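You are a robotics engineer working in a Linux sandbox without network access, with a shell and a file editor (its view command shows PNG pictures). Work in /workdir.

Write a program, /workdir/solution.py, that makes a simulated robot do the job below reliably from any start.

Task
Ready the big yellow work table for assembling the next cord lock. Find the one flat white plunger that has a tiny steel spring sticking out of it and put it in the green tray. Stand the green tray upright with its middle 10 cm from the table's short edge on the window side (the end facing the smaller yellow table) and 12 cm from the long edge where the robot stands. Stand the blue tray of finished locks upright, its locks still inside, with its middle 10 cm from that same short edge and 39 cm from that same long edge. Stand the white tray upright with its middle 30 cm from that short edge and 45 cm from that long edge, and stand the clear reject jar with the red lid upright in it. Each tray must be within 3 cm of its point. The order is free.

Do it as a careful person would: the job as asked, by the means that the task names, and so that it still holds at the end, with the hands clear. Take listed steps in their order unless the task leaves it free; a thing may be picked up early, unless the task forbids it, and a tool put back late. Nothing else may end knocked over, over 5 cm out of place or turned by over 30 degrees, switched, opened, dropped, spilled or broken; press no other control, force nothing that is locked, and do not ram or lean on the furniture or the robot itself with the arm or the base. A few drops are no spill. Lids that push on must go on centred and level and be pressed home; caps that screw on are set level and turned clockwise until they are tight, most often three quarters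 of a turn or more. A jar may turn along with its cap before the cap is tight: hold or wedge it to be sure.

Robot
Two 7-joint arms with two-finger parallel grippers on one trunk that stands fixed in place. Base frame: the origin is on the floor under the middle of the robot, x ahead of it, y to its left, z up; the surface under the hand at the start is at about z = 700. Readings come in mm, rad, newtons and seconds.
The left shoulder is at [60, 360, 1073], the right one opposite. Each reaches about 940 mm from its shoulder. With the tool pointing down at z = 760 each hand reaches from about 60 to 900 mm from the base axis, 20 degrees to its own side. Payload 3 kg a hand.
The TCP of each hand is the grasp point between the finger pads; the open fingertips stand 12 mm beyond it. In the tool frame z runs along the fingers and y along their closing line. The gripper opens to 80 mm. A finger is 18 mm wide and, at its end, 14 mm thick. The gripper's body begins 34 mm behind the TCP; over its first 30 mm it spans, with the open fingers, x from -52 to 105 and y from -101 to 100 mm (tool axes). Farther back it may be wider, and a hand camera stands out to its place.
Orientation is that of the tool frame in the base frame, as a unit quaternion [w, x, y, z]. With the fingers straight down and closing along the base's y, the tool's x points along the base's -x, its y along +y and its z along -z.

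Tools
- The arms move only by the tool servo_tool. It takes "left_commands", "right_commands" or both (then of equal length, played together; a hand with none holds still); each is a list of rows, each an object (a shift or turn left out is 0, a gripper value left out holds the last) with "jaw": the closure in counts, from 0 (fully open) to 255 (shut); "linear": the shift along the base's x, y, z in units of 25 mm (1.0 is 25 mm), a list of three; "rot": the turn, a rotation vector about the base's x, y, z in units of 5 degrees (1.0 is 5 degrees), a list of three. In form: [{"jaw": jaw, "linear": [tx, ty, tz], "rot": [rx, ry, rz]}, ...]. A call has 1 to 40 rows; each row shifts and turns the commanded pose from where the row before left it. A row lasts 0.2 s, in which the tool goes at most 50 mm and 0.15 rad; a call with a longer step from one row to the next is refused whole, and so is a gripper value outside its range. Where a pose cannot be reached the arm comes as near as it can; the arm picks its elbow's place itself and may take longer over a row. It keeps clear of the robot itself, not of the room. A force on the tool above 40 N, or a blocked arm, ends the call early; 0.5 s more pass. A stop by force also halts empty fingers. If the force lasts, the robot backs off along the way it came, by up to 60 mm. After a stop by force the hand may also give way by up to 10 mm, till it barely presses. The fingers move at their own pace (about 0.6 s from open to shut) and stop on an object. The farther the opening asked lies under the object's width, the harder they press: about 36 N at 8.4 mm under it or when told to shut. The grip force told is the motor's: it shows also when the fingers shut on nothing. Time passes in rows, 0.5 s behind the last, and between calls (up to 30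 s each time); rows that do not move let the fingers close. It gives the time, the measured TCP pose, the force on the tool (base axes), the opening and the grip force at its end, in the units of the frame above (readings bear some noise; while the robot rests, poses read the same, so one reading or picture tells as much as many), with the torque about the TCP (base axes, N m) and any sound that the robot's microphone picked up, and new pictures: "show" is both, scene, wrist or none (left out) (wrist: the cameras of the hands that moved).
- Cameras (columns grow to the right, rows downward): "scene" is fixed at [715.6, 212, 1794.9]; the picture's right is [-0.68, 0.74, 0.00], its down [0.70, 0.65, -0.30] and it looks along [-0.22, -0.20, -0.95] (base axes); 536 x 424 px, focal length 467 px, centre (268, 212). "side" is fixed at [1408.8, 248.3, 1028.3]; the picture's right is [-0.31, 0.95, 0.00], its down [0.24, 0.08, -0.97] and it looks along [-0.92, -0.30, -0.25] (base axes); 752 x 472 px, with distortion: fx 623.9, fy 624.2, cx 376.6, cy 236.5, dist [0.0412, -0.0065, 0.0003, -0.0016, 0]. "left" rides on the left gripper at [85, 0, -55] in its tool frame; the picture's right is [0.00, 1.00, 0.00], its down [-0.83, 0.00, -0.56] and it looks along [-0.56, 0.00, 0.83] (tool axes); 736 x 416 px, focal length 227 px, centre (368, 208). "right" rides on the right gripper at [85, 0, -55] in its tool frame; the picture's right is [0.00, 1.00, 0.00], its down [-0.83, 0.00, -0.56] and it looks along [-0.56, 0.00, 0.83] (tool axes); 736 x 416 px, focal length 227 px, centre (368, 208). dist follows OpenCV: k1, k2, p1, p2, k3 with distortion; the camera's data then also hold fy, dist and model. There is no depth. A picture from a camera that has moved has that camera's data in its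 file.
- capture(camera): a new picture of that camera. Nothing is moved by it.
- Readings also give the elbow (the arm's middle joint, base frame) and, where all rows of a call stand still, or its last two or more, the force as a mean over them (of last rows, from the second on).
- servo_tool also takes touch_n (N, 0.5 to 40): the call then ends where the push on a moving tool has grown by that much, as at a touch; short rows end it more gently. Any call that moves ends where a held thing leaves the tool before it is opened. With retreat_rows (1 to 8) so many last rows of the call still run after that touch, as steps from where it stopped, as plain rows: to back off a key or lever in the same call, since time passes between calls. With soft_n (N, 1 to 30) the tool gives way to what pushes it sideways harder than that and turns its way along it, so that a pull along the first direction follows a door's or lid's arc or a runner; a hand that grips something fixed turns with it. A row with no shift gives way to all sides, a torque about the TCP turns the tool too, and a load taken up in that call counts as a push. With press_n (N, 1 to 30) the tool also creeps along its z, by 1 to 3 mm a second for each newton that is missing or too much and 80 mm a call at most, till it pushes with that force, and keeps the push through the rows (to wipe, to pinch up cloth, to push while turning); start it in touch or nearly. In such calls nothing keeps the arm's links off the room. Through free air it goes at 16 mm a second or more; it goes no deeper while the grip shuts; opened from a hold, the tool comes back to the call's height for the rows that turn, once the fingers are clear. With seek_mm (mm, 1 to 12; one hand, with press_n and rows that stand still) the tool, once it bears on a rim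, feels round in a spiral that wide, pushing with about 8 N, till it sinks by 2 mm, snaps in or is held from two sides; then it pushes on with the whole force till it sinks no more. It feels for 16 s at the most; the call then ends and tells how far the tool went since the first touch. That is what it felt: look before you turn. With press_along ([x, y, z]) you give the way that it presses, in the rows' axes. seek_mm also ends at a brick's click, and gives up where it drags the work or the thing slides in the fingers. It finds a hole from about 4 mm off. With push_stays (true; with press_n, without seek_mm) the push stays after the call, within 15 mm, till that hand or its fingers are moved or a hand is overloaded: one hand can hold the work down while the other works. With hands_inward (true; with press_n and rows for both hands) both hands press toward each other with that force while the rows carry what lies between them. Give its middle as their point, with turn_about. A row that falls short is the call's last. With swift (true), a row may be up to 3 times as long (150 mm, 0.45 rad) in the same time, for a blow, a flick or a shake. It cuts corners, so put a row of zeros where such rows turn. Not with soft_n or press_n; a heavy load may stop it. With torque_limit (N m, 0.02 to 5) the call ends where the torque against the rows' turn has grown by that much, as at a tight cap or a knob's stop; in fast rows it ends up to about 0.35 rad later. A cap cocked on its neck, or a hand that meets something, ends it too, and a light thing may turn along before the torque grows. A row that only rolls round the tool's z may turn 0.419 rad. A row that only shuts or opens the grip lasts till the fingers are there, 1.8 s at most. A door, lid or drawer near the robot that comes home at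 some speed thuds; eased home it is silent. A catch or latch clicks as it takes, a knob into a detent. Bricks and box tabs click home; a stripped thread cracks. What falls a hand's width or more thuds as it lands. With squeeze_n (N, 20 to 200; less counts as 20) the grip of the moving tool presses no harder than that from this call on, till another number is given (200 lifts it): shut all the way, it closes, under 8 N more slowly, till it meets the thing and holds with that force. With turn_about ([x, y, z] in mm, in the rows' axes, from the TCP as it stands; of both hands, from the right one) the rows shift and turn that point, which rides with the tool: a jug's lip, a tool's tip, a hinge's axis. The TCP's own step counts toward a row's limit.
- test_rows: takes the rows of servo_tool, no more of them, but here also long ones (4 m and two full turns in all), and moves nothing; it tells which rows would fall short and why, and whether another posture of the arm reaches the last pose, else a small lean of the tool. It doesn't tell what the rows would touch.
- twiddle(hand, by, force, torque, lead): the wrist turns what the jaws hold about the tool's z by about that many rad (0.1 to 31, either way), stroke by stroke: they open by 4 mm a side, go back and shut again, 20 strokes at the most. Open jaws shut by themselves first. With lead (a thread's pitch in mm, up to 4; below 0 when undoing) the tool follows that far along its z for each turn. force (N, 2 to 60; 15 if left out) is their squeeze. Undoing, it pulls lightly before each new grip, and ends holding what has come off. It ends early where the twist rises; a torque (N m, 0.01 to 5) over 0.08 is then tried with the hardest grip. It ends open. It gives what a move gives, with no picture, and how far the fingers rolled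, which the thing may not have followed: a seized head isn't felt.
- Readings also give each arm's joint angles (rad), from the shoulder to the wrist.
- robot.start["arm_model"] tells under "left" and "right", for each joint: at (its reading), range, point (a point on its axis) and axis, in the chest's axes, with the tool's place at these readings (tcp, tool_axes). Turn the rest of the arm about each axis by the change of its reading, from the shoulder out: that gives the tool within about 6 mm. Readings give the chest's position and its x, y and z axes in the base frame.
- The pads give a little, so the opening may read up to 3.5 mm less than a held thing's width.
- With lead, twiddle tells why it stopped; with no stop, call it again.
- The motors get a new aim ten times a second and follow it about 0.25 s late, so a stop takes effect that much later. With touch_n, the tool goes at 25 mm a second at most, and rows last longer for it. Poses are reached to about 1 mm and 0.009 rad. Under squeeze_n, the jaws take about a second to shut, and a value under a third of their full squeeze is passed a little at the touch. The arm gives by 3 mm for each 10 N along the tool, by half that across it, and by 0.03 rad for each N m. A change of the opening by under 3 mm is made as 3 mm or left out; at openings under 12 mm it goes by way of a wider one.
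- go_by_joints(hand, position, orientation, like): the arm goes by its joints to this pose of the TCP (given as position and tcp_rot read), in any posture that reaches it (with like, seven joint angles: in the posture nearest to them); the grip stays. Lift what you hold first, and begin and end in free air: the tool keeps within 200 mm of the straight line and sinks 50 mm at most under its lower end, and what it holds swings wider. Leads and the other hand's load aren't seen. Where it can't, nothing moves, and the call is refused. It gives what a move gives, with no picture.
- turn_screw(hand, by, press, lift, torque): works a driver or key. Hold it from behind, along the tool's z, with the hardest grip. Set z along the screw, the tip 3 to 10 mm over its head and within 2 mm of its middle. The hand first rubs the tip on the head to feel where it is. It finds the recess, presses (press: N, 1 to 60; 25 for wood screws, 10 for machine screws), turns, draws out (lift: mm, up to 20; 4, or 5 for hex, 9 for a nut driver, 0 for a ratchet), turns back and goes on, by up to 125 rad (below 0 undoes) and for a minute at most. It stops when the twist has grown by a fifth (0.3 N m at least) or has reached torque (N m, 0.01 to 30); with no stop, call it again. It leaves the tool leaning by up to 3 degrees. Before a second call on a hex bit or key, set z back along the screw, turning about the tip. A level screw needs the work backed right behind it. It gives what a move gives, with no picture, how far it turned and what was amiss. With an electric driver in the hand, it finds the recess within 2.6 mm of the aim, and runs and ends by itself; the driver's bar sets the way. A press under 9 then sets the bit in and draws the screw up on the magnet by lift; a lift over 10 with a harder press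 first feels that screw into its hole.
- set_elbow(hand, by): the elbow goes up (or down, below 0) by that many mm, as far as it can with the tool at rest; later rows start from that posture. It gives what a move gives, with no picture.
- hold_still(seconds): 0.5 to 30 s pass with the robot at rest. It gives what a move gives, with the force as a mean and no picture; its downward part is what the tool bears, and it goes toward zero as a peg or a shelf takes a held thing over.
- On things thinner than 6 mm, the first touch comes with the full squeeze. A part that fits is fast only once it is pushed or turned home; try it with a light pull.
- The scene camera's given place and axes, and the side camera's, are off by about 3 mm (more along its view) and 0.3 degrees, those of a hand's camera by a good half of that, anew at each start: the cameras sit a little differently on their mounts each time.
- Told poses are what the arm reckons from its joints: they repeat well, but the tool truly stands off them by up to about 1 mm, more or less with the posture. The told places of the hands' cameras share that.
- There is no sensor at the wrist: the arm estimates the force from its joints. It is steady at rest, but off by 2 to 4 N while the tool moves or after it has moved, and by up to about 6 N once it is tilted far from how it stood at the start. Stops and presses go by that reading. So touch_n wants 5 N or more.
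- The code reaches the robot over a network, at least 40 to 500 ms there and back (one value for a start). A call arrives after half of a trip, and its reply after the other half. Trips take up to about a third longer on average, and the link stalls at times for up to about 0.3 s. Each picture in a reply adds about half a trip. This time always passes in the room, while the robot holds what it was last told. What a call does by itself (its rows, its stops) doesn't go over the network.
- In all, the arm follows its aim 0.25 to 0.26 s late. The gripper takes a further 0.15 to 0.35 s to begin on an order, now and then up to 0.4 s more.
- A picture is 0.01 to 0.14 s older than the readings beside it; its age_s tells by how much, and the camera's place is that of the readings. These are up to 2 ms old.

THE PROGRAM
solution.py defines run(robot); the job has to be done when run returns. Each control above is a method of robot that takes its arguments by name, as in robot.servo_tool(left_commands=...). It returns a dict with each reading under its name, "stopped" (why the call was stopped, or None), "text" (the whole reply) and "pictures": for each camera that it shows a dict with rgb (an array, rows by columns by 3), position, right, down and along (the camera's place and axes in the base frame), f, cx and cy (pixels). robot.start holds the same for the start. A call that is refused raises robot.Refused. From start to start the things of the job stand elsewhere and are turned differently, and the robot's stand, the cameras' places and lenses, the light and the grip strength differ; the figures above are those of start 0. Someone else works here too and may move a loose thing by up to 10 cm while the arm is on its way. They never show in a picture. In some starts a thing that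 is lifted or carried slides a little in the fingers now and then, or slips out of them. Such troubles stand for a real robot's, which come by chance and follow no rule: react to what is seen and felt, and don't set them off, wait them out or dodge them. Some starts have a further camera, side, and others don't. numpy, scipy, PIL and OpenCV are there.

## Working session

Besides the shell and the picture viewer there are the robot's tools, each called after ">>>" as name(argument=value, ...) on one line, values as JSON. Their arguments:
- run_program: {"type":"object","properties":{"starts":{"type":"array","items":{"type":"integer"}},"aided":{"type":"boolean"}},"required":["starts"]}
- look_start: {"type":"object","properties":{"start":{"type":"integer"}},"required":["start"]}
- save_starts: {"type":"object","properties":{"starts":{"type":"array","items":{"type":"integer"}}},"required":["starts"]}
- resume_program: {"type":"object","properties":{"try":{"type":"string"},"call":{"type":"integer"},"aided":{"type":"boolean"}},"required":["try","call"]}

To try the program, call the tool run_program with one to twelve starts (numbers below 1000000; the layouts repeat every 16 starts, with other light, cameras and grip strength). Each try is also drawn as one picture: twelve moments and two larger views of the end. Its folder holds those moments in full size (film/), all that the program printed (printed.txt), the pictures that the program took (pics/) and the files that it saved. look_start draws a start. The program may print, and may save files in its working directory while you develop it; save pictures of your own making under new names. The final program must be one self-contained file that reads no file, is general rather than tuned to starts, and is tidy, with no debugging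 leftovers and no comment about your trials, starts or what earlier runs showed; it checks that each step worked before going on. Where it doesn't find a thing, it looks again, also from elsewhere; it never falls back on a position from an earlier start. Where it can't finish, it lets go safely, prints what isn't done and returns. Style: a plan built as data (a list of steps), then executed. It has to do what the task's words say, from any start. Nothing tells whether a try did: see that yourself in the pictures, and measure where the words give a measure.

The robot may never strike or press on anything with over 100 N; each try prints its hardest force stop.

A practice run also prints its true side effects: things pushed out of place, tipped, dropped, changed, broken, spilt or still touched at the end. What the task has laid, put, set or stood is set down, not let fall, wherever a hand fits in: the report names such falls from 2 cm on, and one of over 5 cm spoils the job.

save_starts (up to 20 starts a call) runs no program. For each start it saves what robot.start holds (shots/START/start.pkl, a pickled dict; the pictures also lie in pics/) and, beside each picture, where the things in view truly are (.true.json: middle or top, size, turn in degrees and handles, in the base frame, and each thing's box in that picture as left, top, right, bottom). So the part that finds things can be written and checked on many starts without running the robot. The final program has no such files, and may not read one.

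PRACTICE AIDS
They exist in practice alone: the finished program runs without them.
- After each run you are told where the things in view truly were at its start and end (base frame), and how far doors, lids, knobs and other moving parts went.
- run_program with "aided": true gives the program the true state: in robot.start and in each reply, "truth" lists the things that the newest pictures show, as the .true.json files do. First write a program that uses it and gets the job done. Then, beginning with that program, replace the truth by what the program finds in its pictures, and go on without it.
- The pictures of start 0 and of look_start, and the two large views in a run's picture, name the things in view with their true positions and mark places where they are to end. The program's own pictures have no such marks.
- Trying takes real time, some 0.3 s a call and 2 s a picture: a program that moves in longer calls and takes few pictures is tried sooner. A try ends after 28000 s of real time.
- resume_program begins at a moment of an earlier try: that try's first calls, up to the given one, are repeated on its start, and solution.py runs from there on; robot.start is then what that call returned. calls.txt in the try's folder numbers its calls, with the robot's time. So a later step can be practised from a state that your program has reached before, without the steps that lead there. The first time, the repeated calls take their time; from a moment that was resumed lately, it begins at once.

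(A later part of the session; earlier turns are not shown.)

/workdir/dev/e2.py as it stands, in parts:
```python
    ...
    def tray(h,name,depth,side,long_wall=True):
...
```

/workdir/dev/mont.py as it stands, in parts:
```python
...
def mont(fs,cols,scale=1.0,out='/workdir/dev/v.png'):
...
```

```bash
cd /workdir
ls runs/006_start96; cat > dev/data.py <<'E'
import pickle,glob,re,numpy as np
def load():
    out={}
    for f in sorted(glob.glob('/workdir/runs/00[67]_start*/data.pkl')):
        out[int(re.search(r'start(\d+)',f).group(1))]=pickle.load(open(f,'rb'))
    return dict(sorted(out.items()))
E
cd dev; python3 - <<'E'
from data import *; from mont import mont
A=load()
ims=[]
for n in (96,104,107):
    ims+=[d['pic']['rgb'][...,::-1] for d in A[n]['D'] if d['tag']=='park']
mont(ims,3,0.7)
E
```

```text
calls.txt
data.pkl
film
film.png
pics
printed.txt
solution.py
```

View /workdir/dev/v.png

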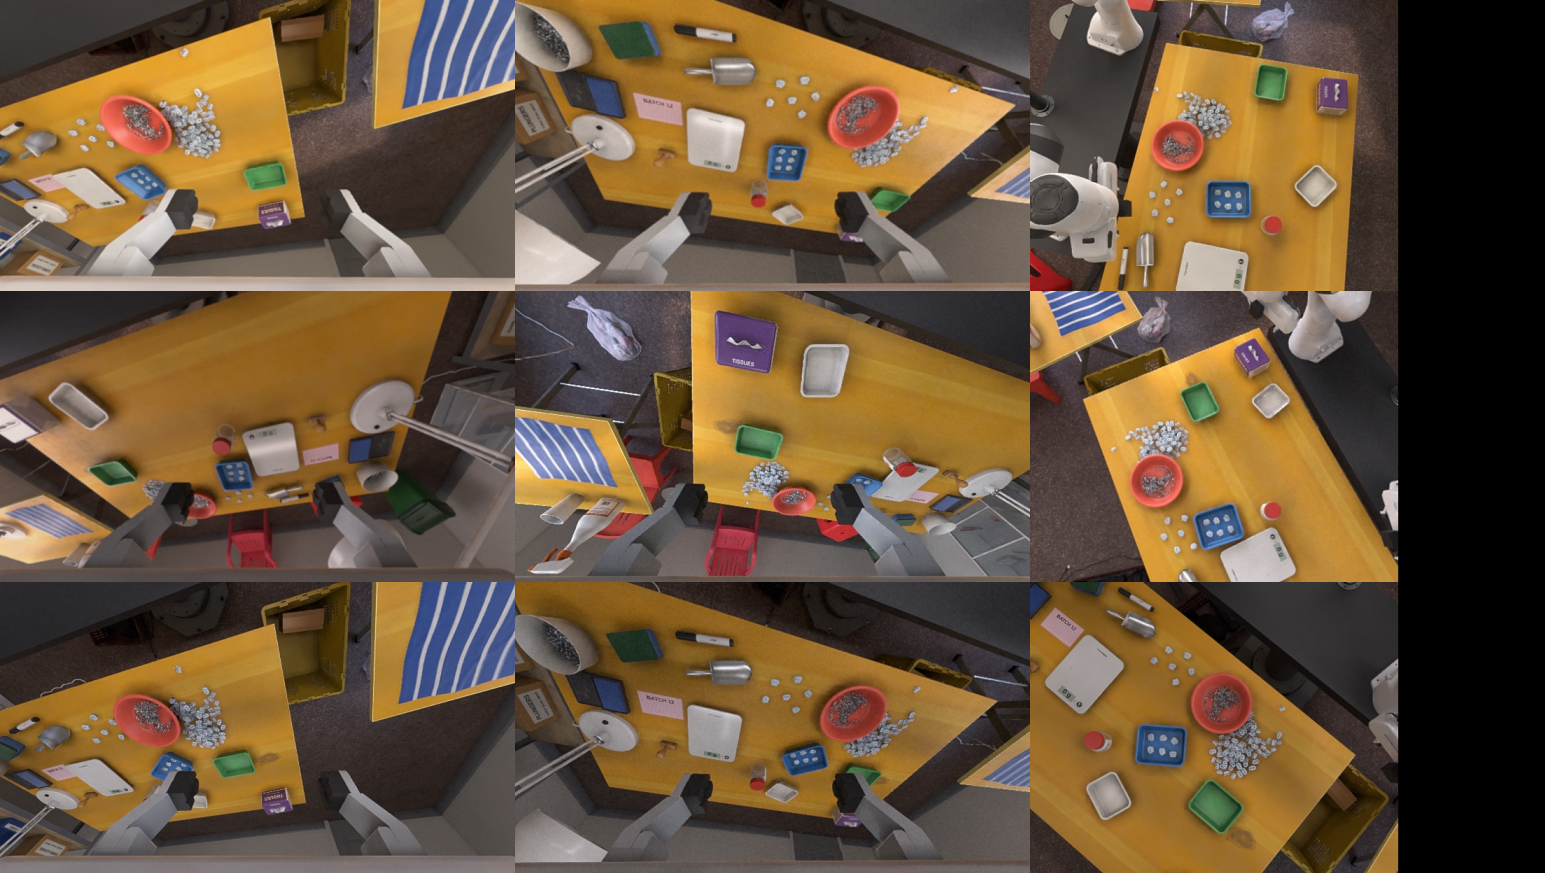

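```bash
cd /workdir/dev; cat > s1_head.py <<'E'
"""Ready the yellow work table for the next cord lock.

The spring plunger goes into the green tray, the three trays go to their points and the reject
jar into the white tray. Lengths are in mm, angles in degrees, places in the robot's base frame.
"""
from collections import namedtuple

import cv2
import numpy as np
from scipy import ndimage
from scipy.sparse import coo_matrix
from scipy.sparse.csgraph import dijkstra
from scipy.spatial.transform import Rotation

# ---------------------------------------------------------------------------- the job

# Steps as (action, thing, aim). A tray's aim is its distance from the table's short edge on the
# window side and from its front long edge.
PLAN = [
    ("put in", "plunger", "green tray"),
    ("stand at", "green tray", (100, 120)),
    ("stand at", "blue tray", (100, 390)),
    ("stand at", "white tray", (300, 450)),
    ("stand in", "jar", "white tray"),
]

# Top outline (length, width, corner radius), height and colour of what is recognised by its top.
Shape = namedtuple("Shape", "length width corner height colour")
SHAPES = {
    "green tray": Shape(140, 110, 16, 35, "green"),
    "blue tray": Shape(150, 120, 16, 35, "blue"),
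    "white tray": Shape(120, 100, 16, 30, "white"),
    "jar": Shape(54, 54, 27, 91, "red"),
}
TABLE_Z = 700.0
TRAY_FLOOR = 4.0

HANDS = ("left", "right")
SHOULDER = {"left": np.array([60.0, 360.0, 1073.0]), "right": np.array([60.0, -360.0, 1073.0])}
CAMERA_IN_TOOL = np.array([85.0, 0.0, -55.0])
UP = np.array([0.0, 0.0, 1.0])

Place = namedtuple("Place", "xy yaw score")


class Trouble(Exception):
    """A step did not work; the message tells what was seen or felt."""


# ---------------------------------------------------------------------------- geometry

def unit(angle):
    return np.array([np.cos(np.radians(angle)), np.sin(np.radians(angle))])


def bearing(vector):
    return float(np.degrees(np.arctan2(vector[1], vector[0])))


def wrap(angle, period=360.0):
    return (angle + period / 2) % period - period / 2


def turned(points, angle):
    """Plane points turned about the origin."""
    c, s = unit(angle)
    return np.asarray(points, float) @ np.array([[c, s], [-s, c]])


def at_height(xy, z):
    xy = np.asarray(xy, float)
    return np.concatenate([xy, np.broadcast_to(z, xy.shape[:-1])[..., None]], -1)


def box_distance(points, length, width, corner):
    """Signed distance of plane points from a rounded rectangle about the origin."""
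    q = np.abs(points) - [length / 2 - corner, width / 2 - corner]
    return np.linalg.norm(np.maximum(q, 0), axis=-1) + np.minimum(q.max(-1), 0) - corner


def outline(shape, spacing=5.0):
    """Points round a shape's top and their outward normals."""
    half = np.array([shape.length, shape.width]) / 2 - shape.corner
    points, normals = [], []
    for side, sign in enumerate([(1, 1), (-1, 1), (-1, -1), (1, -1)]):
        for angle in np.arange(0, 90, np.degrees(spacing / shape.corner)):
            normals.append(unit(90 * side + angle))
            points.append(half * sign + shape.corner * normals[-1])
        normal, onward = unit(90 * side + 90), unit(90 * side + 180)
        for run_length in np.arange(0, 2 * half[side % 2], spacing):
            normals.append(normal)
            points.append(half * sign + shape.corner * normal + run_length * onward)
    return np.array(points), np.array(normals)


def disc(radius):
    reach = np.arange(-int(radius), int(radius) + 1)
    return (np.hypot(*np.meshgrid(reach, reach)) <= radius).astype(np.uint8)


class Grid:
    """A level raster, indexed by [x, y]."""

    def __init__(self, low, high, cell):
        self.low, self.cell = np.asarray(low, float), cell
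        axes = [np.arange(a, b + cell / 2, cell) for a, b in zip(low, high)]
        self.xy = np.stack(np.meshgrid(*axes, indexing="ij"), -1)
        self.shape = self.xy.shape[:2]

    @classmethod
    def about(cls, centre, reach, cell):
        reach = round(reach / cell) * cell
        return cls(np.asarray(centre, float) - reach, np.asarray(centre, float) + reach, cell)

    def index(self, xy):
        ij = np.clip(np.rint((np.asarray(xy) - self.low) / self.cell).astype(int), 0, np.array(self.shape) - 1)
        return ij[..., 0], ij[..., 1]


def correlate(image, kernel):
    return cv2.filter2D(image.astype(np.float32), -1, kernel.astype(np.float32), borderType=cv2.BORDER_CONSTANT)


def tool_pose(reading, hand):
    w, x, y, z = reading[hand + "_tcp_rot"]
    return np.array(reading[hand + "_position"], float), Rotation.from_quat([x, y, z, w]).as_matrix()


E
cat > s2_view.py <<'E'
# ---------------------------------------------------------------------------- pictures

class View:
    """One picture with its camera, its colour masks and the pixels that the robot leaves free."""

    def __init__(self, camera, picture, reading):
        self.position = np.array(picture["position"], float)
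        self.axes = np.array([picture["right"], picture["down"], picture["along"]], float)
        self.focal = picture["f"]
        self.centre = np.array([picture["cx"], picture["cy"]]) - 0.5
        self.rgb = np.asarray(picture["rgb"], np.float32)
        self.clear = self._clear_of_robot(camera, reading)
        self.colour = self._colours()

    def project(self, points):
        """Pixels of points; those behind the camera fall outside the picture."""
        local = (points - self.position) @ self.axes.T
        pixels = self.centre + self.focal * local[..., :2] / np.maximum(local[..., 2:], 1.0)
        return np.where(local[..., 2:] > 1.0, np.clip(pixels, -9e3, 9e3), -9e3).astype(np.float32)

    def sample(self, image, points):
        """The image's values at a raster of points, zero outside the picture."""
        return cv2.remap(image.astype(np.float32), self.project(points), None, cv2.INTER_LINEAR)

    def sees(self, points):
        return self.sample(self.clear, points) > 0.99

    def rays(self, step=1):
        rows, columns = np.indices(self.rgb.shape[:2])[:, ::step, ::step]
        local = (np.stack([columns, rows], -1) - self.centre) / self.focal
        rays = at_height(local, 1.0) @ self.axes
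        return rays / np.linalg.norm(rays, axis=-1, keepdims=True)

    def _clear_of_robot(self, camera, reading):
        rays = self.rays(4)
        hidden = np.zeros(rays.shape[:2], bool)
        for hand in HANDS:
            if hand == camera:
                continue
            tcp, axes = tool_pose(reading, hand)
            chain = np.array([SHOULDER[hand] - 300 * UP, SHOULDER[hand], reading[hand + "_elbow"],
                              tcp - 240 * axes[:, 2], tcp - 70 * axes[:, 2]])
            for ball in np.linspace(chain[:-1], chain[1:], 7).reshape(-1, 3) - self.position:
                ahead = np.maximum(rays @ ball, 0)
                hidden |= ball @ ball - ahead ** 2 < 115 ** 2
        hidden = cv2.resize(hidden.astype(np.uint8), self.rgb.shape[1::-1], interpolation=cv2.INTER_NEAREST)
        if camera in HANDS:
            tcp, axes = tool_pose(reading, camera)
            gap = reading[camera + "_width"] / 2
            section = [(gap - 3, 14.5), (gap + 15, 14.5), (gap + 32, -30), (gap + 32, -45), (gap - 3, -45)]
            for side in (-1, 1):
                corners = np.array([(x, side * y, z) for x in (-11, 12) for y, z in section])
                hull = cv2.convexHull(self.project(tcp + corners @ axes.T))
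                cv2.fillConvexPoly(hidden, np.rint(hull).astype(np.int32), 1)
            hidden[int(self.project(tcp + axes @ [22.0, 0.0, -32.0])[1]):] = 1
        return hidden == 0

    def _colours(self):
        """Masks by hue and saturation; the table's own colour sets the scale for white."""
        hue, saturation, value = cv2.split(cv2.cvtColor(cv2.GaussianBlur(self.rgb, (0, 0), 0.6), cv2.COLOR_RGB2HSV))
        yellow = (hue > 24) & (hue < 58)
        wood = yellow & (saturation > 0.5) & (value > 50) & self.clear
        if wood.sum() < 500:
            raise Trouble("a picture shows no table")
        self.table_rgb = np.median(self.rgb[wood], axis=0)
        full, bright = np.median(saturation[wood]), np.median(value[wood])
        tinted = (saturation > 0.25) & (value > 25)
        table = yellow & (saturation > 0.58 * full) & (value > 0.25 * bright)
        return {
            "table": table,
            "lit table": table & (value > 0.62 * bright),
            "white": (saturation <= 0.55 * full) & (value > 0.5 * bright) & ((saturation < 0.25) | (hue < 60)),
            "green": tinted & (hue > 75) & (hue < 170),
            "blue": tinted & (hue > 185) & (hue < 235),
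            "purple": tinted & (hue > 250) & (hue < 320),
            "red": (saturation > 0.42) & (value > 0.3 * bright) & ((hue < 19) | (hue > 340)),
        }


def share(views, colour, points):
    """For a raster of points: the share of the views that show a colour there, and how many see it."""
    total = count = 0
    for view in views:
        seen = view.sees(points)
        total = total + seen * view.sample(view.colour[colour], points)
        count = count + seen
    return total / np.maximum(count, 1), count


class Table:
    """The table top's edges, measured in pictures."""

    def __init__(self, views):
        grid = Grid((-100, -1500), (1400, 1500), 3.0)
        wood, count = share(views, "lit table", at_height(grid.xy, TABLE_Z))
        wood = cv2.morphologyEx((wood > 0.8).astype(np.uint8), cv2.MORPH_OPEN, disc(3))
        labels, number = ndimage.label(wood)
        if not number:
            raise Trouble("the table is not in view")
        top = labels == 1 + np.argmax(np.bincount(labels.ravel())[1:])
        top = ndimage.binary_fill_holes(top)
        border = grid.xy[top & ~ndimage.binary_erosion(top) & ndimage.binary_erosion(count > 0, iterations=3)]

        def straightness(angle):
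            local = np.rint(turned(border, -angle) / grid.cell).astype(int)
            return sum(np.sum(np.convolve(np.bincount(c - c.min()), [1, 2, 1]) ** 2.0) for c in local.T)

        angle = max(np.arange(-45, 45, 0.1), key=straightness)
        sides = []
        for quarter in range(4):
            normal = unit(angle + 90 * quarter)
            offsets = border @ normal
            outer = offsets[offsets > np.percentile(grid.xy[top] @ normal, 85)]
            if not len(outer):
                outer = np.array([np.max(grid.xy[top] @ normal)])
            support = np.sum(np.abs(outer[:, None] - outer) < 5, axis=1)
            line = outer[np.abs(outer - outer[np.argmax(support)]) < 5]
            sides.append((normal, line.mean() + grid.cell / 2, len(line) * grid.cell))
        self.sides = [side[:2] for side in sides]

        # The window end is the short edge that has the smaller yellow table beyond it.
        first = int(sides[0][1] + sides[2][1] < sides[1][1] + sides[3][1])
        others = grid.xy[(wood > 0) & ~top & (count > 1)]
        end = max((first, first + 2), key=lambda k: np.sum(others @ sides[k][0] > sides[k][1] + 100) - sides[k][1])
        # The front edge is the worker's: seen from there the window end lies to the left.
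        self.end, self.front = sides[end], sides[(end + 1) % 4]
        if min(self.end[2], self.front[2]) < 250:
            raise Trouble("too little of the table's edges is in view")
        self.yaw = bearing(-self.front[0])

    def point(self, from_end, from_front):
        return self.end[0] * (self.end[1] - from_end) + self.front[0] * (self.front[1] - from_front)

    def inset(self, xy):
        """How far points lie inside the table's edges."""
        return np.min([offset - xy @ normal for normal, offset in self.sides], axis=0)


def match_top(shape, views, grid, allowed, z):
    """Where in the grid a shape's top matches best: its colour along the rim, none round it."""
    colour, count = share(views, shape.colour, at_height(grid.xy, z))
    signed = (2 * colour - 1) * (count > 0)
    patch = Grid.about((0, 0), np.hypot(shape.length, shape.width) / 2 + 14, grid.cell).xy
    best = Place(None, 0.0, -np.inf)
    for yaw in np.arange(0, 180, 180 if shape.corner * 2 == shape.length else 6):
        distance = box_distance(turned(patch, -yaw), *shape[:3])
        rim, around = (distance < -2) & (distance > -18), (distance > 2) & (distance < 12)
        score = np.where(allowed, correlate(signed, rim / rim.sum() - around / around.sum()) / 2, -1)
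        peak = np.unravel_index(np.argmax(score), grid.shape)
        if score[peak] > best.score:
            best = Place(grid.xy[peak], yaw, float(score[peak]))
    return best


def fit_top(shape, views, place, z):
    """Fit a shape's top outline to the colour's edges; the score is the share of it that agrees."""
    points, normals = outline(shape)
    xy, yaw, score = np.array(place.xy, float), place.yaw, 0.0
    for reach in (12.0, 8.0, 5.0, 4.0):
        offsets = np.arange(-reach, reach + 0.1, 0.5)
        spoke, normal = turned(points, yaw), turned(normals, yaw)
        probes = at_height((xy + spoke)[:, None] + offsets[:, None] * normal[:, None], z)
        slopes = np.column_stack([normal, spoke[:, 0] * normal[:, 1] - spoke[:, 1] * normal[:, 0]])
        rows, gaps, weights, expected = [], [], [], 0
        for view in views:
            # Where the outer wall faces the camera, the colour's edge is not the top's.
            toward = np.sum(normal * (view.position[:2] - xy - spoke), -1) / (view.position[2] - z)
            usable = view.sees(probes).all(1) & (toward < (0.2 if shape.length > shape.width else 0.05))
            profile = view.sample(view.colour[shape.colour], probes)
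            edge = usable & (profile[:, :2].mean(1) > 0.7) & (profile[:, -2:].mean(1) < 0.3)
            rows.append(slopes[edge])
            gaps.append(profile[edge].sum(1) * 0.5 - reach - 0.25)
            weights.append(np.full(edge.sum(), view.focal / (view.position[2] - z)))
            expected += usable.sum()
        rows, gaps, weights = np.concatenate(rows), np.concatenate(gaps), np.concatenate(weights)
        if len(gaps) < 8:
            return Place(xy, yaw, 0.0)
        step = np.zeros(3)
        for _ in range(6):
            weight = weights / weights.max() / (1 + ((gaps - rows @ step) / (reach / 3)) ** 2)
            step = np.linalg.solve(rows.T * weight @ rows + np.diag([0.2, 0.2, 200]), rows.T * weight @ gaps)
        xy, yaw = xy + step[:2], yaw + np.degrees(step[2])
        score = np.sum(np.abs(gaps - rows @ step) < 3) / max(expected, 0.4 * len(points))
    return Place(xy, yaw, float(score))


E
cat s1_head.py s2_view.py > lib.py; cat > t1.py <<'E'
from data import *; from lib import *; from mont import mont
import time
A=load()
TN={'green tray':'green parts tray','blue tray':'blue parts tray','white tray':'white parts tray','jar':'reject jar'}
def V(d): return View(d['cam'],d['pic'],d['read'])
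def corner(a):
    t=a['truth']['yellow work table']; s=1 if t['yaw']<0 else -1
    return np.array(t['top'][:2])+s*np.array([-430,400]),s
if __name__=='__main__':
  for n,a in A.items():
    t0=time.time()
    vs=[V(d) for d in a['D'] if d['tag']=='park']
    T=Table(vs); c,s=corner(a)
    err=[np.round(T.point(*p)-(c+s*np.array([p[1],-p[0]])),1).tolist() for p in((100,120),(300,450))]
    out=f'{n} {err} yaw {T.yaw:.1f} sup {T.end[2]:.0f} {T.front[2]:.0f} L {T.sides[1][1]+T.sides[3][1]:.0f} W {T.sides[0][1]+T.sides[2][1]:.0f}|'
    g=Grid((150,-800),(1150,800),3.0); al=T.inset(g.xy)>0
    for k,sh in SHAPES.items():
        tr=a['truth'][TN[k]]; z=700+sh.height
        m=match_top(sh,vs,g,al,z); m2=match_top(sh,vs,g,al&(np.linalg.norm(g.xy-tr['centre'][:2],axis=-1)>50),z)
        f=fit_top(sh,vs,m,z)
        out+=f' {k[0]} {m.score:.2f}/{m2.score:.2f} {f.score:.2f} e{np.linalg.norm(f.xy-tr["centre"][:2]):.1f}'
    print(out,f'{time.time()-t0:.1f}s')
E
python3 t1.py
```

```text
96 [[-4.4, 1.3], [-3.7, 2.4]] yaw 0.2 sup 684 840 L 1301 W 802| g 0.87/0.35 0.69 e0.2 b 0.80/0.31 0.85 e0.4 w 0.65/0.46 0.66 e6.1 j 0.86/0.35 1.00 e0.8 1.8s
97 [[-1.2, 1.8], [-1.2, 1.8]] yaw 0.0 sup 588 753 L 1293 W 795| g 0.83/0.37 0.60 e1.5 b 0.78/0.35 0.66 e6.4 w 0.71/0.40 0.58 e1.5 j 0.70/0.26 0.71 e6.5 1.8s
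98 [[-0.9, 4.8], [-0.9, 4.8]] yaw 0.0 sup 789 837 L 1288 W 803| g 0.81/0.37 0.65 e1.0 b 0.81/0.31 0.74 e2.4 w 0.64/0.42 0.49 e8.2 j 0.75/0.37 0.70 e1.2 1.8s
99 [[0.5, 0.2], [0.5, 0.2]] yaw 0.0 sup 552 1170 L 1294 W 796| g 0.78/0.32 0.57 e1.8 b 0.82/0.39 0.83 e1.8 w 0.74/0.43 0.65 e5.7 j 0.83/0.31 0.96 e2.6 1.8s
100 [[-1.6, 5.1], [-1.6, 5.1]] yaw 0.0 sup 504 885 L 1304 W 801| g 0.89/0.38 0.57 e3.1 b 0.78/0.30 0.60 e3.5 w 0.61/0.43 0.41 e8.3 j 0.83/0.36 0.80 e3.2 1.7s
101 [[1.2, -0.3], [1.2, -0.3]] yaw 0.0 sup 549 696 L 1294 W 799| g 0.80/0.35 0.69 e2.4 b 0.81/0.33 0.70 e2.1 w 0.68/0.42 0.40 e6.0 j 0.78/0.37 0.74 e1.9 1.7s
102 [[-0.7, 3.8], [-0.4, 4.4]] yaw 0.1 sup 795 1245 L 1302 W 801| g 0.79/0.32 0.59 e4.0 b 0.81/0.35 0.50 e2.1 w 0.67/0.39 0.50 e11.3 j 0.83/0.32 0.83 e3.4 1.7s
103 [[-2.3, 3.1], [-2.3, 3.1]] yaw 0.0 sup 645 795 L 1297 W 801| g 0.79/0.35 0.70 e4.9 b 0.81/0.30 0.83 e1.9 w 0.77/0.46 0.67 e3.4 j 0.83/0.32 0.92 e4.3 1.8s
104 [[-1.1, 6.4], [-1.1, 6.4]] yaw -180.0 sup 264 615 L 1290 W 799| g 0.77/0.31 0.38 e3.2 b 0.83/0.38 0.54 e6.5 w 0.71/0.47 0.57 e5.9 j 0.78/0.40 0.70 e3.2 1.8s
105 [[-4.7, 3.1], [-4.0, 4.2]] yaw 0.2 sup 651 870 L 1282 W 799| g 0.81/0.36 0.57 e5.7 b 0.81/0.29 0.75 e1.7 w 0.71/0.40 0.80 e3.2 j 0.76/0.23 0.79 e1.9 1.8s
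106 [[-0.7, 2.0], [-0.7, 2.0]] yaw 0.0 sup 537 888 L 1300 W 800| g 0.73/0.32 0.59 e2.4 b 0.73/0.32 0.59 e2.6 w 0.70/0.41 0.60 e2.5 j 0.78/0.40 0.73 e0.2 1.8s
107 [[-2.3, -1.5], [-2.3, -1.5]] yaw 0.0 sup 453 1017 L 1271 W 795| g 0.88/0.33 0.74 e4.3 b 0.77/0.35 0.59 e1.1 w 0.62/0.42 0.49 e14.7 j 0.74/0.37 0.70 e4.1 1.8s
108 [[-0.9, 1.9], [-0.9, 1.9]] yaw 0.0 sup 789 795 L 1284 W 793| g 0.77/0.35 0.54 e5.0 b 0.72/0.28 0.63 e5.6 w 0.69/0.40 0.44 e1.7 j 0.81/0.23 0.65 e3.2 1.8s
109 [[0.5, 6.7], [-0.5, 5.0]] yaw -0.3 sup 363 903 L 1300 W 797| g 0.77/0.33 0.33 e4.0 b 0.75/0.30 0.50 e4.3 w 0.60/0.43 0.21 e14.4 j 0.73/0.38 0.56 e2.9 1.8s
110 [[-0.8, 6.4], [-0.8, 6.4]] yaw 0.0 sup 492 810 L 1289 W 795| g 0.87/0.33 0.61 e3.8 b 0.76/0.27 0.65 e3.0 w 0.72/0.47 0.62 e2.9 j 0.74/0.36 0.60 e5.6 1.8s
111 [[-0.7, 7.1], [-0.7, 7.1]] yaw 0.0 sup 426 840 L 1303 W 801| g 0.80/0.34 0.32 e5.6 b 0.79/0.29 0.74 e1.5 w 0.65/0.44 0.37 e10.8 j 0.84/0.38 0.83 e3.7 1.8s
```

```bash
cd /workdir/dev; cat > t2.py <<'E'
from t1 import *
def paint(v):
    im=v.rgb.copy()*0.5
    for k,c in dict(table=(120,100,0),white=(255,255,255),green=(0,255,0),blue=(0,80,255),purple=(200,0,255),red=(255,0,0)).items():
        im[v.colour[k]]+=0.5*np.array(c)
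    im[~v.clear]*=0.4
    return im.astype(np.uint8)[...,::-1].copy()
if __name__=='__main__':
  ims=[]
  for n,a in A.items():
    out=f'{n}'
    for k,sh in SHAPES.items():
        tr=a['truth'][TN[k]]; z=700+sh.height
        d=[d for d in a['D'] if d['tag']==TN[k].split()[0]][0]; vs=[V(d)]
        g=Grid.about(tr['centre'][:2],220,2.0); al=np.linalg.norm(g.xy-tr['centre'][:2],axis=-1)<130
        m=match_top(sh,vs,g,al,z); f=fit_top(sh,vs,m,z)
        e=f.xy-tr["centre"][:2]
        out+=f' | {k[0]} {m.score:.2f} {f.score:.2f} e{e[0]:5.1f},{e[1]:5.1f} a{wrap(f.yaw-tr["yaw"],180) if k!="jar" else 0:5.1f}'
        if (n,k[0]) in ((107,'w'),(111,'w'),(109,'w'),(104,'j'),(100,'g'),(102,'b')):
            im=paint(vs[0]); p,_=outline(sh)
            for u in vs[0].project(at_height(turned(p,tr['yaw'])+tr['centre'][:2],z)): cv2.circle(im,tuple(np.rint(u).astype(int)),1,(255,255,0),-1)
            ims.append(im)
    print(out)
  mont(ims,2,1.0)
E
python3 t2.py
```

```text
96 | g 0.95 0.56 e -0.9, -0.0 a  3.4 | b 0.90 0.52 e -0.9, -0.7 a  4.3 | w 0.56 0.84 e  4.2, -0.4 a -0.2 | j 1.00 1.00 e -0.6, -0.1 a  0.0
97 | g 1.00 1.00 e  0.1,  0.7 a  0.7 | b 0.91 0.55 e -4.4, -1.1 a  3.7 | w 0.55 0.84 e -0.0, -0.9 a -0.2 | j 1.00 1.00 e -4.2,  0.9 a  0.0
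98 | g 0.94 0.59 e -1.8, -0.3 a  3.2 | b 0.89 0.51 e  0.3, -0.7 a  3.7 | w 0.39 0.81 e  1.3, -0.4 a  1.0 | j 1.00 1.00 e  1.0, -0.3 a  0.0
99 | g 0.94 0.52 e -1.6, -0.8 a  4.3 | b 0.92 0.98 e  1.0, -0.8 a  1.0 | w 0.54 0.87 e  5.1,  1.8 a  0.4 | j 1.00 1.00 e  0.4, -0.0 a  0.0
100 | g 0.93 0.52 e  2.8, -5.0 a -0.3 | b 0.89 0.90 e  0.1, -1.5 a  1.4 | w 0.42 0.87 e  4.2, -0.6 a -0.5 | j 1.00 1.00 e -1.8, -1.0 a  0.0
101 | g 0.95 0.53 e  0.0, -0.9 a  4.0 | b 0.97 0.87 e -0.0, -1.3 a  1.3 | w 0.89 0.50 e  0.5, -0.7 a  5.3 | j 1.00 1.00 e -0.0, -1.0 a  0.0
102 | g 0.89 0.48 e -0.3,  0.2 a  5.1 | b 0.87 0.50 e  3.3, -0.5 a  0.3 | w 0.43 1.00 e  3.6, -0.9 a -0.2 | j 1.00 1.00 e -0.1,  1.0 a  0.0
103 | g 0.92 0.52 e  1.6,  1.9 a  2.9 | b 0.96 0.94 e -0.6, -0.3 a  1.1 | w 0.90 0.51 e  0.8,  0.0 a  6.1 | j 1.00 1.00 e -0.9,  0.1 a  0.0
104 | g 0.88 0.46 e  0.9, -0.3 a  5.3 | b 0.96 0.79 e -3.0, -1.7 a  0.4 | w 0.79 0.41 e  1.8, -1.2 a  8.4 | j 1.00 1.00 e -2.0, -1.6 a  0.0
105 | g 0.98 0.66 e -4.2, -1.1 a  1.6 | b 0.93 0.56 e -1.2, -1.0 a  3.5 | w 0.65 0.74 e  4.0, -1.8 a -0.2 | j 1.00 1.00 e -0.9, -0.3 a  0.0
106 | g 0.88 0.47 e -1.5,  0.6 a  4.5 | b 0.86 0.50 e  0.7, -2.7 a  0.1 | w 0.59 0.80 e  1.4,  2.5 a  0.3 | j 0.99 1.00 e -1.7,  0.6 a  0.0
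107 | g 0.98 0.70 e -0.7,  1.1 a  2.6 | b 0.96 0.69 e -0.4, -2.5 a  1.6 | w 0.42 0.99 e  3.6,  0.1 a  0.0 | j 1.00 1.00 e -0.5, -1.5 a  0.0
108 | g 0.97 0.80 e -1.3, -0.7 a  2.5 | b 0.98 1.00 e -2.0,  0.3 a  0.3 | w 0.83 0.58 e  2.5, -0.6 a  0.5 | j 1.00 1.00 e -2.2, -0.2 a  0.0
109 | g 0.87 0.46 e -0.5, -0.8 a  3.6 | b 0.85 0.66 e  2.5,  0.9 a -0.1 | w 0.86 0.50 e  5.6, -2.9 a -0.7 | j 1.00 1.00 e -0.1, -2.1 a  0.0
110 | g 0.95 0.62 e  0.6,  0.9 a  3.4 | b 0.88 0.65 e  0.9, -1.7 a  1.9 | w 0.86 0.47 e -0.6, -0.2 a  6.9 | j 1.00 1.00 e -1.2, -0.2 a  0.0
111 | g 0.96 0.65 e  0.5,  0.7 a  3.2 | b 0.85 0.58 e  2.7,  3.4 a -0.8 | w 0.55 0.96 e  3.9,  2.5 a  0.2 | j 1.00 1.00 e -0.7,  0.7 a  0.0
```

View /workdir/dev/v.png

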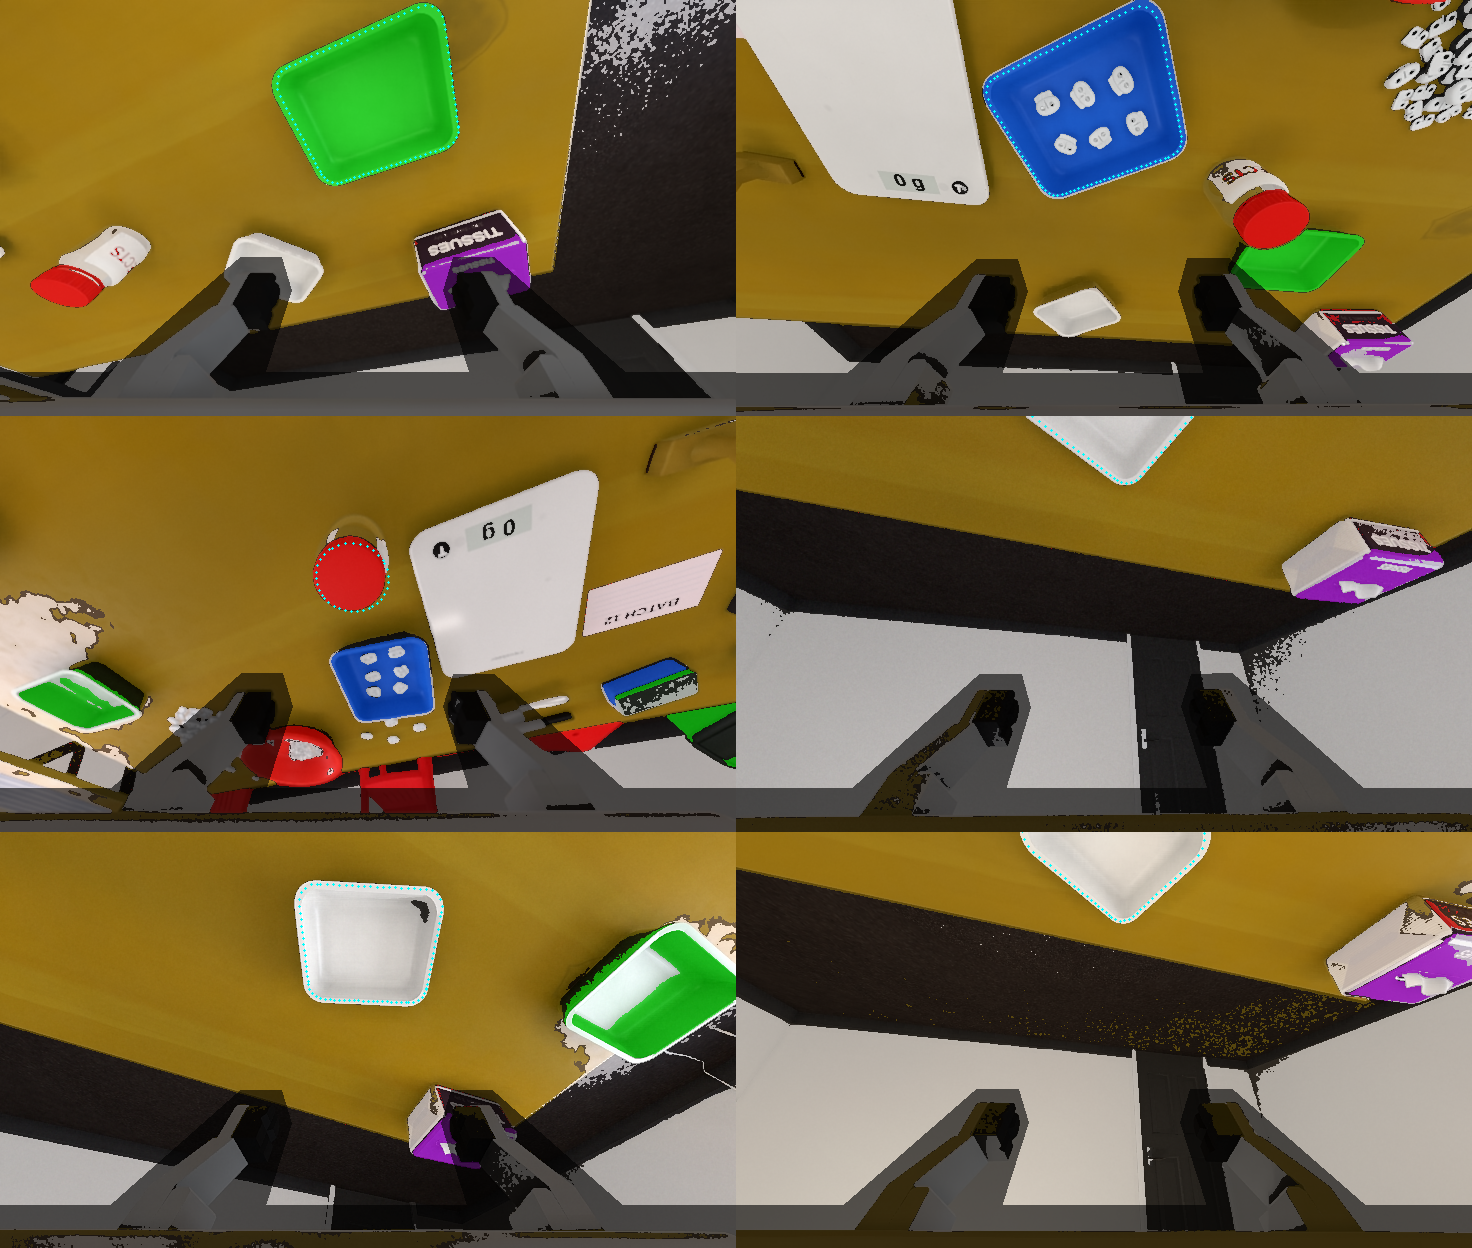

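```bash
cd /workdir/dev; python3 - <<'E'
import re
s=open('s1_head.py').read()
s=s.replace('Shape(140, 110, 16, 35','Shape(146, 116, 18, 35').replace('Shape(150, 120, 16, 35','Shape(156, 126, 18, 35').replace('Shape(120, 100, 16, 30','Shape(126, 106, 18, 30')
open('s1_head.py','w').write(s)
s=open('s2_view.py').read()
s=s.replace('''    """For a raster of points: the share of the views that show a colour there, and how many see it."""
    total = count = 0
    for view in views:
        seen = view.sees(points)
        total = total + seen * view.sample(view.colour[colour], points)
        count = count + seen
    return total / np.maximum(count, 1), count
''','''    """For a raster of points: the share of the views that show a colour there, and how many see it.

    Steep views count most, as grazing ones catch the window's glare.
    """
    total = weights = count = 0
    for view in views:
        seen = view.sees(points)
        sight = view.position - points
        weight = seen * (sight[..., 2] / np.linalg.norm(sight, axis=-1)) ** 3
        total = total + weight * view.sample(view.colour[colour], points)
        weights, count = weights + weight, count + seen
    return total / np.maximum(weights, 1e-6), count
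''')
open('s2_view.py','w').write(s)
E
cat s1_head.py s2_view.py > lib.py; python3 t1.py | cut -c1-200; python3 t2.py; cat > t3.py <<'E'
from t1 import *
PL='cord lock plunger with a spring on it'
rows=[]
for tag in('p200','p150','p120'):
    r=[]
    for n,a in A.items():
        tr=a['truth'][PL]; v=V([d for d in a['D'] if d['tag']==tag][0])
        g=Grid.about((0,0),24,0.25)
        P=at_height(turned(g.xy,tr['yaw'])+tr['centre'][:2],703.5)
        r.append(cv2.remap(v.rgb,v.project(P),None,cv2.INTER_CUBIC).clip(0,255).astype(np.uint8)[...,::-1])
    rows+=[np.hstack(r[:8]),np.hstack(r[8:])]
cv2.imwrite('v.png',np.vstack(rows))
E
python3 t3.py
```

```text
96 [[-3.6, 3.5], [-3.2, 4.0]] yaw 0.1 sup 798 849 L 1304 W 802| g 0.97/0.36 0.88 e3.0 b 0.90/0.35 0.72 e2.8 w 0.93/0.52 0.80 e1.2 j 0.94/0.38 1.00 e0.8 2.1s
97 [[-2.3, 6.9], [-2.3, 6.9]] yaw 0.0 sup 732 759 L 1301 W 798| g 0.94/0.33 0.68 e5.2 b 0.84/0.36 0.65 e9.3 w 0.89/0.49 0.62 e3.9 j 0.71/0.28 0.71 e6.5 2.0s
98 [[-1.1, 5.2], [-1.1, 5.2]] yaw 0.0 sup 795 837 L 1303 W 804| g 0.91/0.32 0.75 e3.4 b 0.90/0.35 0.80 e1.1 w 0.89/0.50 0.68 e3.1 j 0.88/0.39 0.70 e1.2 2.0s
99 [[0.9, 0.4], [0.9, 0.4]] yaw 0.0 sup 612 1173 L 1295 W 795| g 0.90/0.32 0.70 e3.5 b 0.91/0.41 0.67 e3.1 w 0.95/0.55 0.96 e3.2 j 0.94/0.36 0.96 e2.6 2.1s
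100 [[-2.6, 7.3], [-2.6, 7.3]] yaw 0.0 sup 756 888 L 1307 W 801| g 0.98/0.35 0.85 e1.8 b 0.89/0.34 0.63 e3.5 w 0.87/0.51 0.50 e3.7 j 0.92/0.39 0.80 e3.2 2.1s
101 [[2.6, 2.5], [1.9, 1.3]] yaw -0.2 sup 801 780 L 1296 W 802| g 0.92/0.34 0.72 e5.9 b 0.92/0.37 0.68 e4.3 w 0.90/0.49 0.78 e3.7 j 0.88/0.40 0.74 e1.9 2.1s
102 [[-2.5, 2.7], [-1.5, 4.4]] yaw 0.3 sup 792 1242 L 1305 W 804| g 0.91/0.34 0.79 e3.9 b 0.91/0.39 0.56 e1.9 w 0.93/0.54 0.67 e5.7 j 0.89/0.37 0.83 e3.4 2.1s
103 [[-1.4, 5.5], [-2.1, 4.4]] yaw -0.2 sup 642 801 L 1297 W 802| g 0.94/0.32 0.87 e1.0 b 0.92/0.35 0.79 e2.1 w 0.95/0.51 0.91 e1.6 j 0.86/0.37 0.92 e4.3 2.1s
104 [[0.4, -4.3], [-0.6, -6.0]] yaw -179.7 sup 741 873 L 1303 W 799| g 0.93/0.34 0.69 e0.6 b 0.91/0.43 0.65 e3.8 w 0.91/0.50 0.77 e0.4 j 0.86/0.45 0.70 e3.2 2.1s
105 [[-3.5, 5.7], [-3.5, 5.7]] yaw 0.0 sup 657 870 L 1289 W 800| g 0.94/0.35 0.55 e8.8 b 0.90/0.33 0.62 e4.8 w 0.92/0.49 0.96 e1.3 j 0.80/0.32 0.79 e1.9 2.2s
106 [[-2.6, 1.4], [-2.3, 2.0]] yaw 0.1 sup 798 903 L 1300 W 802| g 0.91/0.33 0.81 e5.5 b 0.88/0.33 0.69 e3.8 w 0.90/0.47 0.66 e0.8 j 0.88/0.42 0.73 e0.2 2.1s
107 [[-2.7, 6.7], [-2.7, 6.7]] yaw 0.0 sup 774 1023 L 1283 W 797| g 0.96/0.34 0.73 e2.3 b 0.86/0.37 0.60 e2.3 w 0.89/0.51 0.72 e3.1 j 0.85/0.40 0.70 e4.1 2.1s
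108 [[-1.6, 4.1], [-1.6, 4.1]] yaw 0.0 sup 792 801 L 1292 W 795| g 0.90/0.33 0.71 e3.7 b 0.79/0.31 0.53 e8.7 w 0.84/0.49 0.49 e4.7 j 0.82/0.31 0.65 e3.2 2.1s
109 [[-2.4, 6.5], [-2.4, 6.5]] yaw 0.0 sup 576 1041 L 1303 W 797| g 0.88/0.36 0.54 e5.4 b 0.87/0.32 0.67 e4.5 w 0.88/0.50 0.54 e8.9 j 0.88/0.39 0.56 e2.9 2.1s
110 [[-2.0, 8.2], [-2.0, 8.2]] yaw 0.0 sup 786 843 L 1296 W 796| g 0.97/0.37 0.84 e7.7 b 0.87/0.31 0.60 e5.3 w 0.91/0.45 0.72 e8.5 j 0.86/0.39 0.60 e5.6 2.0s
111 [[-1.3, 5.5], [-1.3, 5.5]] yaw 0.0 sup 534 981 L 1301 W 800| g 0.94/0.36 0.59 e3.0 b 0.90/0.34 0.76 e3.4 w 0.90/0.52 0.70 e5.3 j 0.92/0.39 0.83 e3.7 1.9s
96 | g 1.00 1.00 e -0.6, -0.1 a -0.5 | b 1.00 1.00 e -0.9, -0.1 a  0.3 | w 0.56 1.00 e -0.1, -0.7 a  0.1 | j 1.00 1.00 e -0.6, -0.1 a  0.0
97 | g 0.99 1.00 e  0.1,  0.6 a -0.8 | b 1.00 1.00 e -4.4, -0.2 a -0.1 | w 0.55 1.00 e -4.1, -0.6 a -0.1 | j 1.00 1.00 e -4.2,  0.9 a  0.0
98 | g 0.98 0.97 e -1.3, -1.2 a -0.1 | b 0.99 1.00 e  0.6, -0.3 a -0.2 | w 0.39 0.99 e -2.3, -0.9 a  0.5 | j 1.00 1.00 e  1.0, -0.3 a  0.0
99 | g 1.00 1.00 e -1.5, -0.1 a -0.2 | b 0.90 0.98 e  0.2, -0.8 a -0.9 | w 0.53 1.00 e  1.7, -0.3 a  0.4 | j 1.00 1.00 e  0.4, -0.0 a  0.0
100 | g 0.97 1.00 e  0.1, -2.2 a  0.1 | b 0.88 0.98 e -1.9, -1.5 a -0.7 | w 0.41 1.00 e  0.2, -0.7 a  0.2 | j 1.00 1.00 e -1.8, -1.0 a  0.0
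101 | g 1.00 1.00 e  0.0, -0.9 a -0.4 | b 0.99 0.98 e  0.3, -0.8 a -0.5 | w 1.00 1.00 e  0.8, -1.0 a -0.4 | j 1.00 1.00 e -0.0, -1.0 a  0.0
102 | g 1.00 1.00 e -0.3,  0.6 a -0.1 | b 0.96 1.00 e -0.7,  0.7 a  0.3 | w 0.41 0.99 e -0.6, -0.4 a -0.1 | j 1.00 1.00 e -0.1,  1.0 a  0.0
103 | g 1.00 1.00 e  1.2, -0.7 a -0.1 | b 0.95 0.95 e -0.6, -0.3 a -0.8 | w 1.00 1.00 e  0.6,  0.0 a  0.1 | j 1.00 1.00 e -0.9,  0.1 a  0.0
104 | g 1.00 1.00 e  1.0, -0.7 a -0.0 | b 0.97 0.95 e -1.3, -0.7 a -0.5 | w 0.98 1.00 e  1.7, -1.2 a  0.5 | j 1.00 1.00 e -2.0, -1.6 a  0.0
105 | g 1.00 1.00 e -3.4,  0.7 a -0.1 | b 0.99 1.00 e -1.3, -0.2 a -0.1 | w 0.65 1.00 e -0.3,  0.1 a  0.3 | j 1.00 1.00 e -0.9, -0.3 a  0.0
106 | g 1.00 1.00 e -1.8, -1.0 a  0.1 | b 0.93 1.00 e -2.4,  0.2 a -0.4 | w 0.59 1.00 e -2.3,  0.2 a  0.1 | j 0.99 1.00 e -1.7,  0.6 a  0.0
107 | g 1.00 1.00 e  0.2,  1.3 a  0.0 | b 1.00 1.00 e -0.2, -1.7 a -0.6 | w 0.40 0.97 e -0.2, -1.5 a  0.0 | j 1.00 1.00 e -0.5, -1.5 a  0.0
108 | g 1.00 1.00 e -1.0, -0.2 a -0.1 | b 0.97 0.88 e -1.0, -0.3 a -1.3 | w 0.88 1.00 e -1.4, -0.2 a  0.5 | j 1.00 1.00 e -2.2, -0.2 a  0.0
109 | g 1.00 1.00 e -0.4,  2.6 a -0.2 | b 0.87 1.00 e -0.2, -1.6 a  0.1 | w 0.98 1.00 e  1.5, -1.0 a -0.4 | j 1.00 1.00 e -0.1, -2.1 a  0.0
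110 | g 1.00 1.00 e  1.0,  1.3 a -0.1 | b 0.92 1.00 e -1.5, -0.6 a -0.0 | w 1.00 1.00 e -0.8, -0.4 a -0.1 | j 1.00 1.00 e -1.2, -0.2 a  0.0
111 | g 1.00 1.00 e  0.9,  0.6 a -0.0 | b 0.88 1.00 e -0.3,  1.1 a -0.4 | w 0.53 1.00 e -0.0,  1.3 a  0.1 | j 1.00 1.00 e -0.7,  0.7 a  0.0
```

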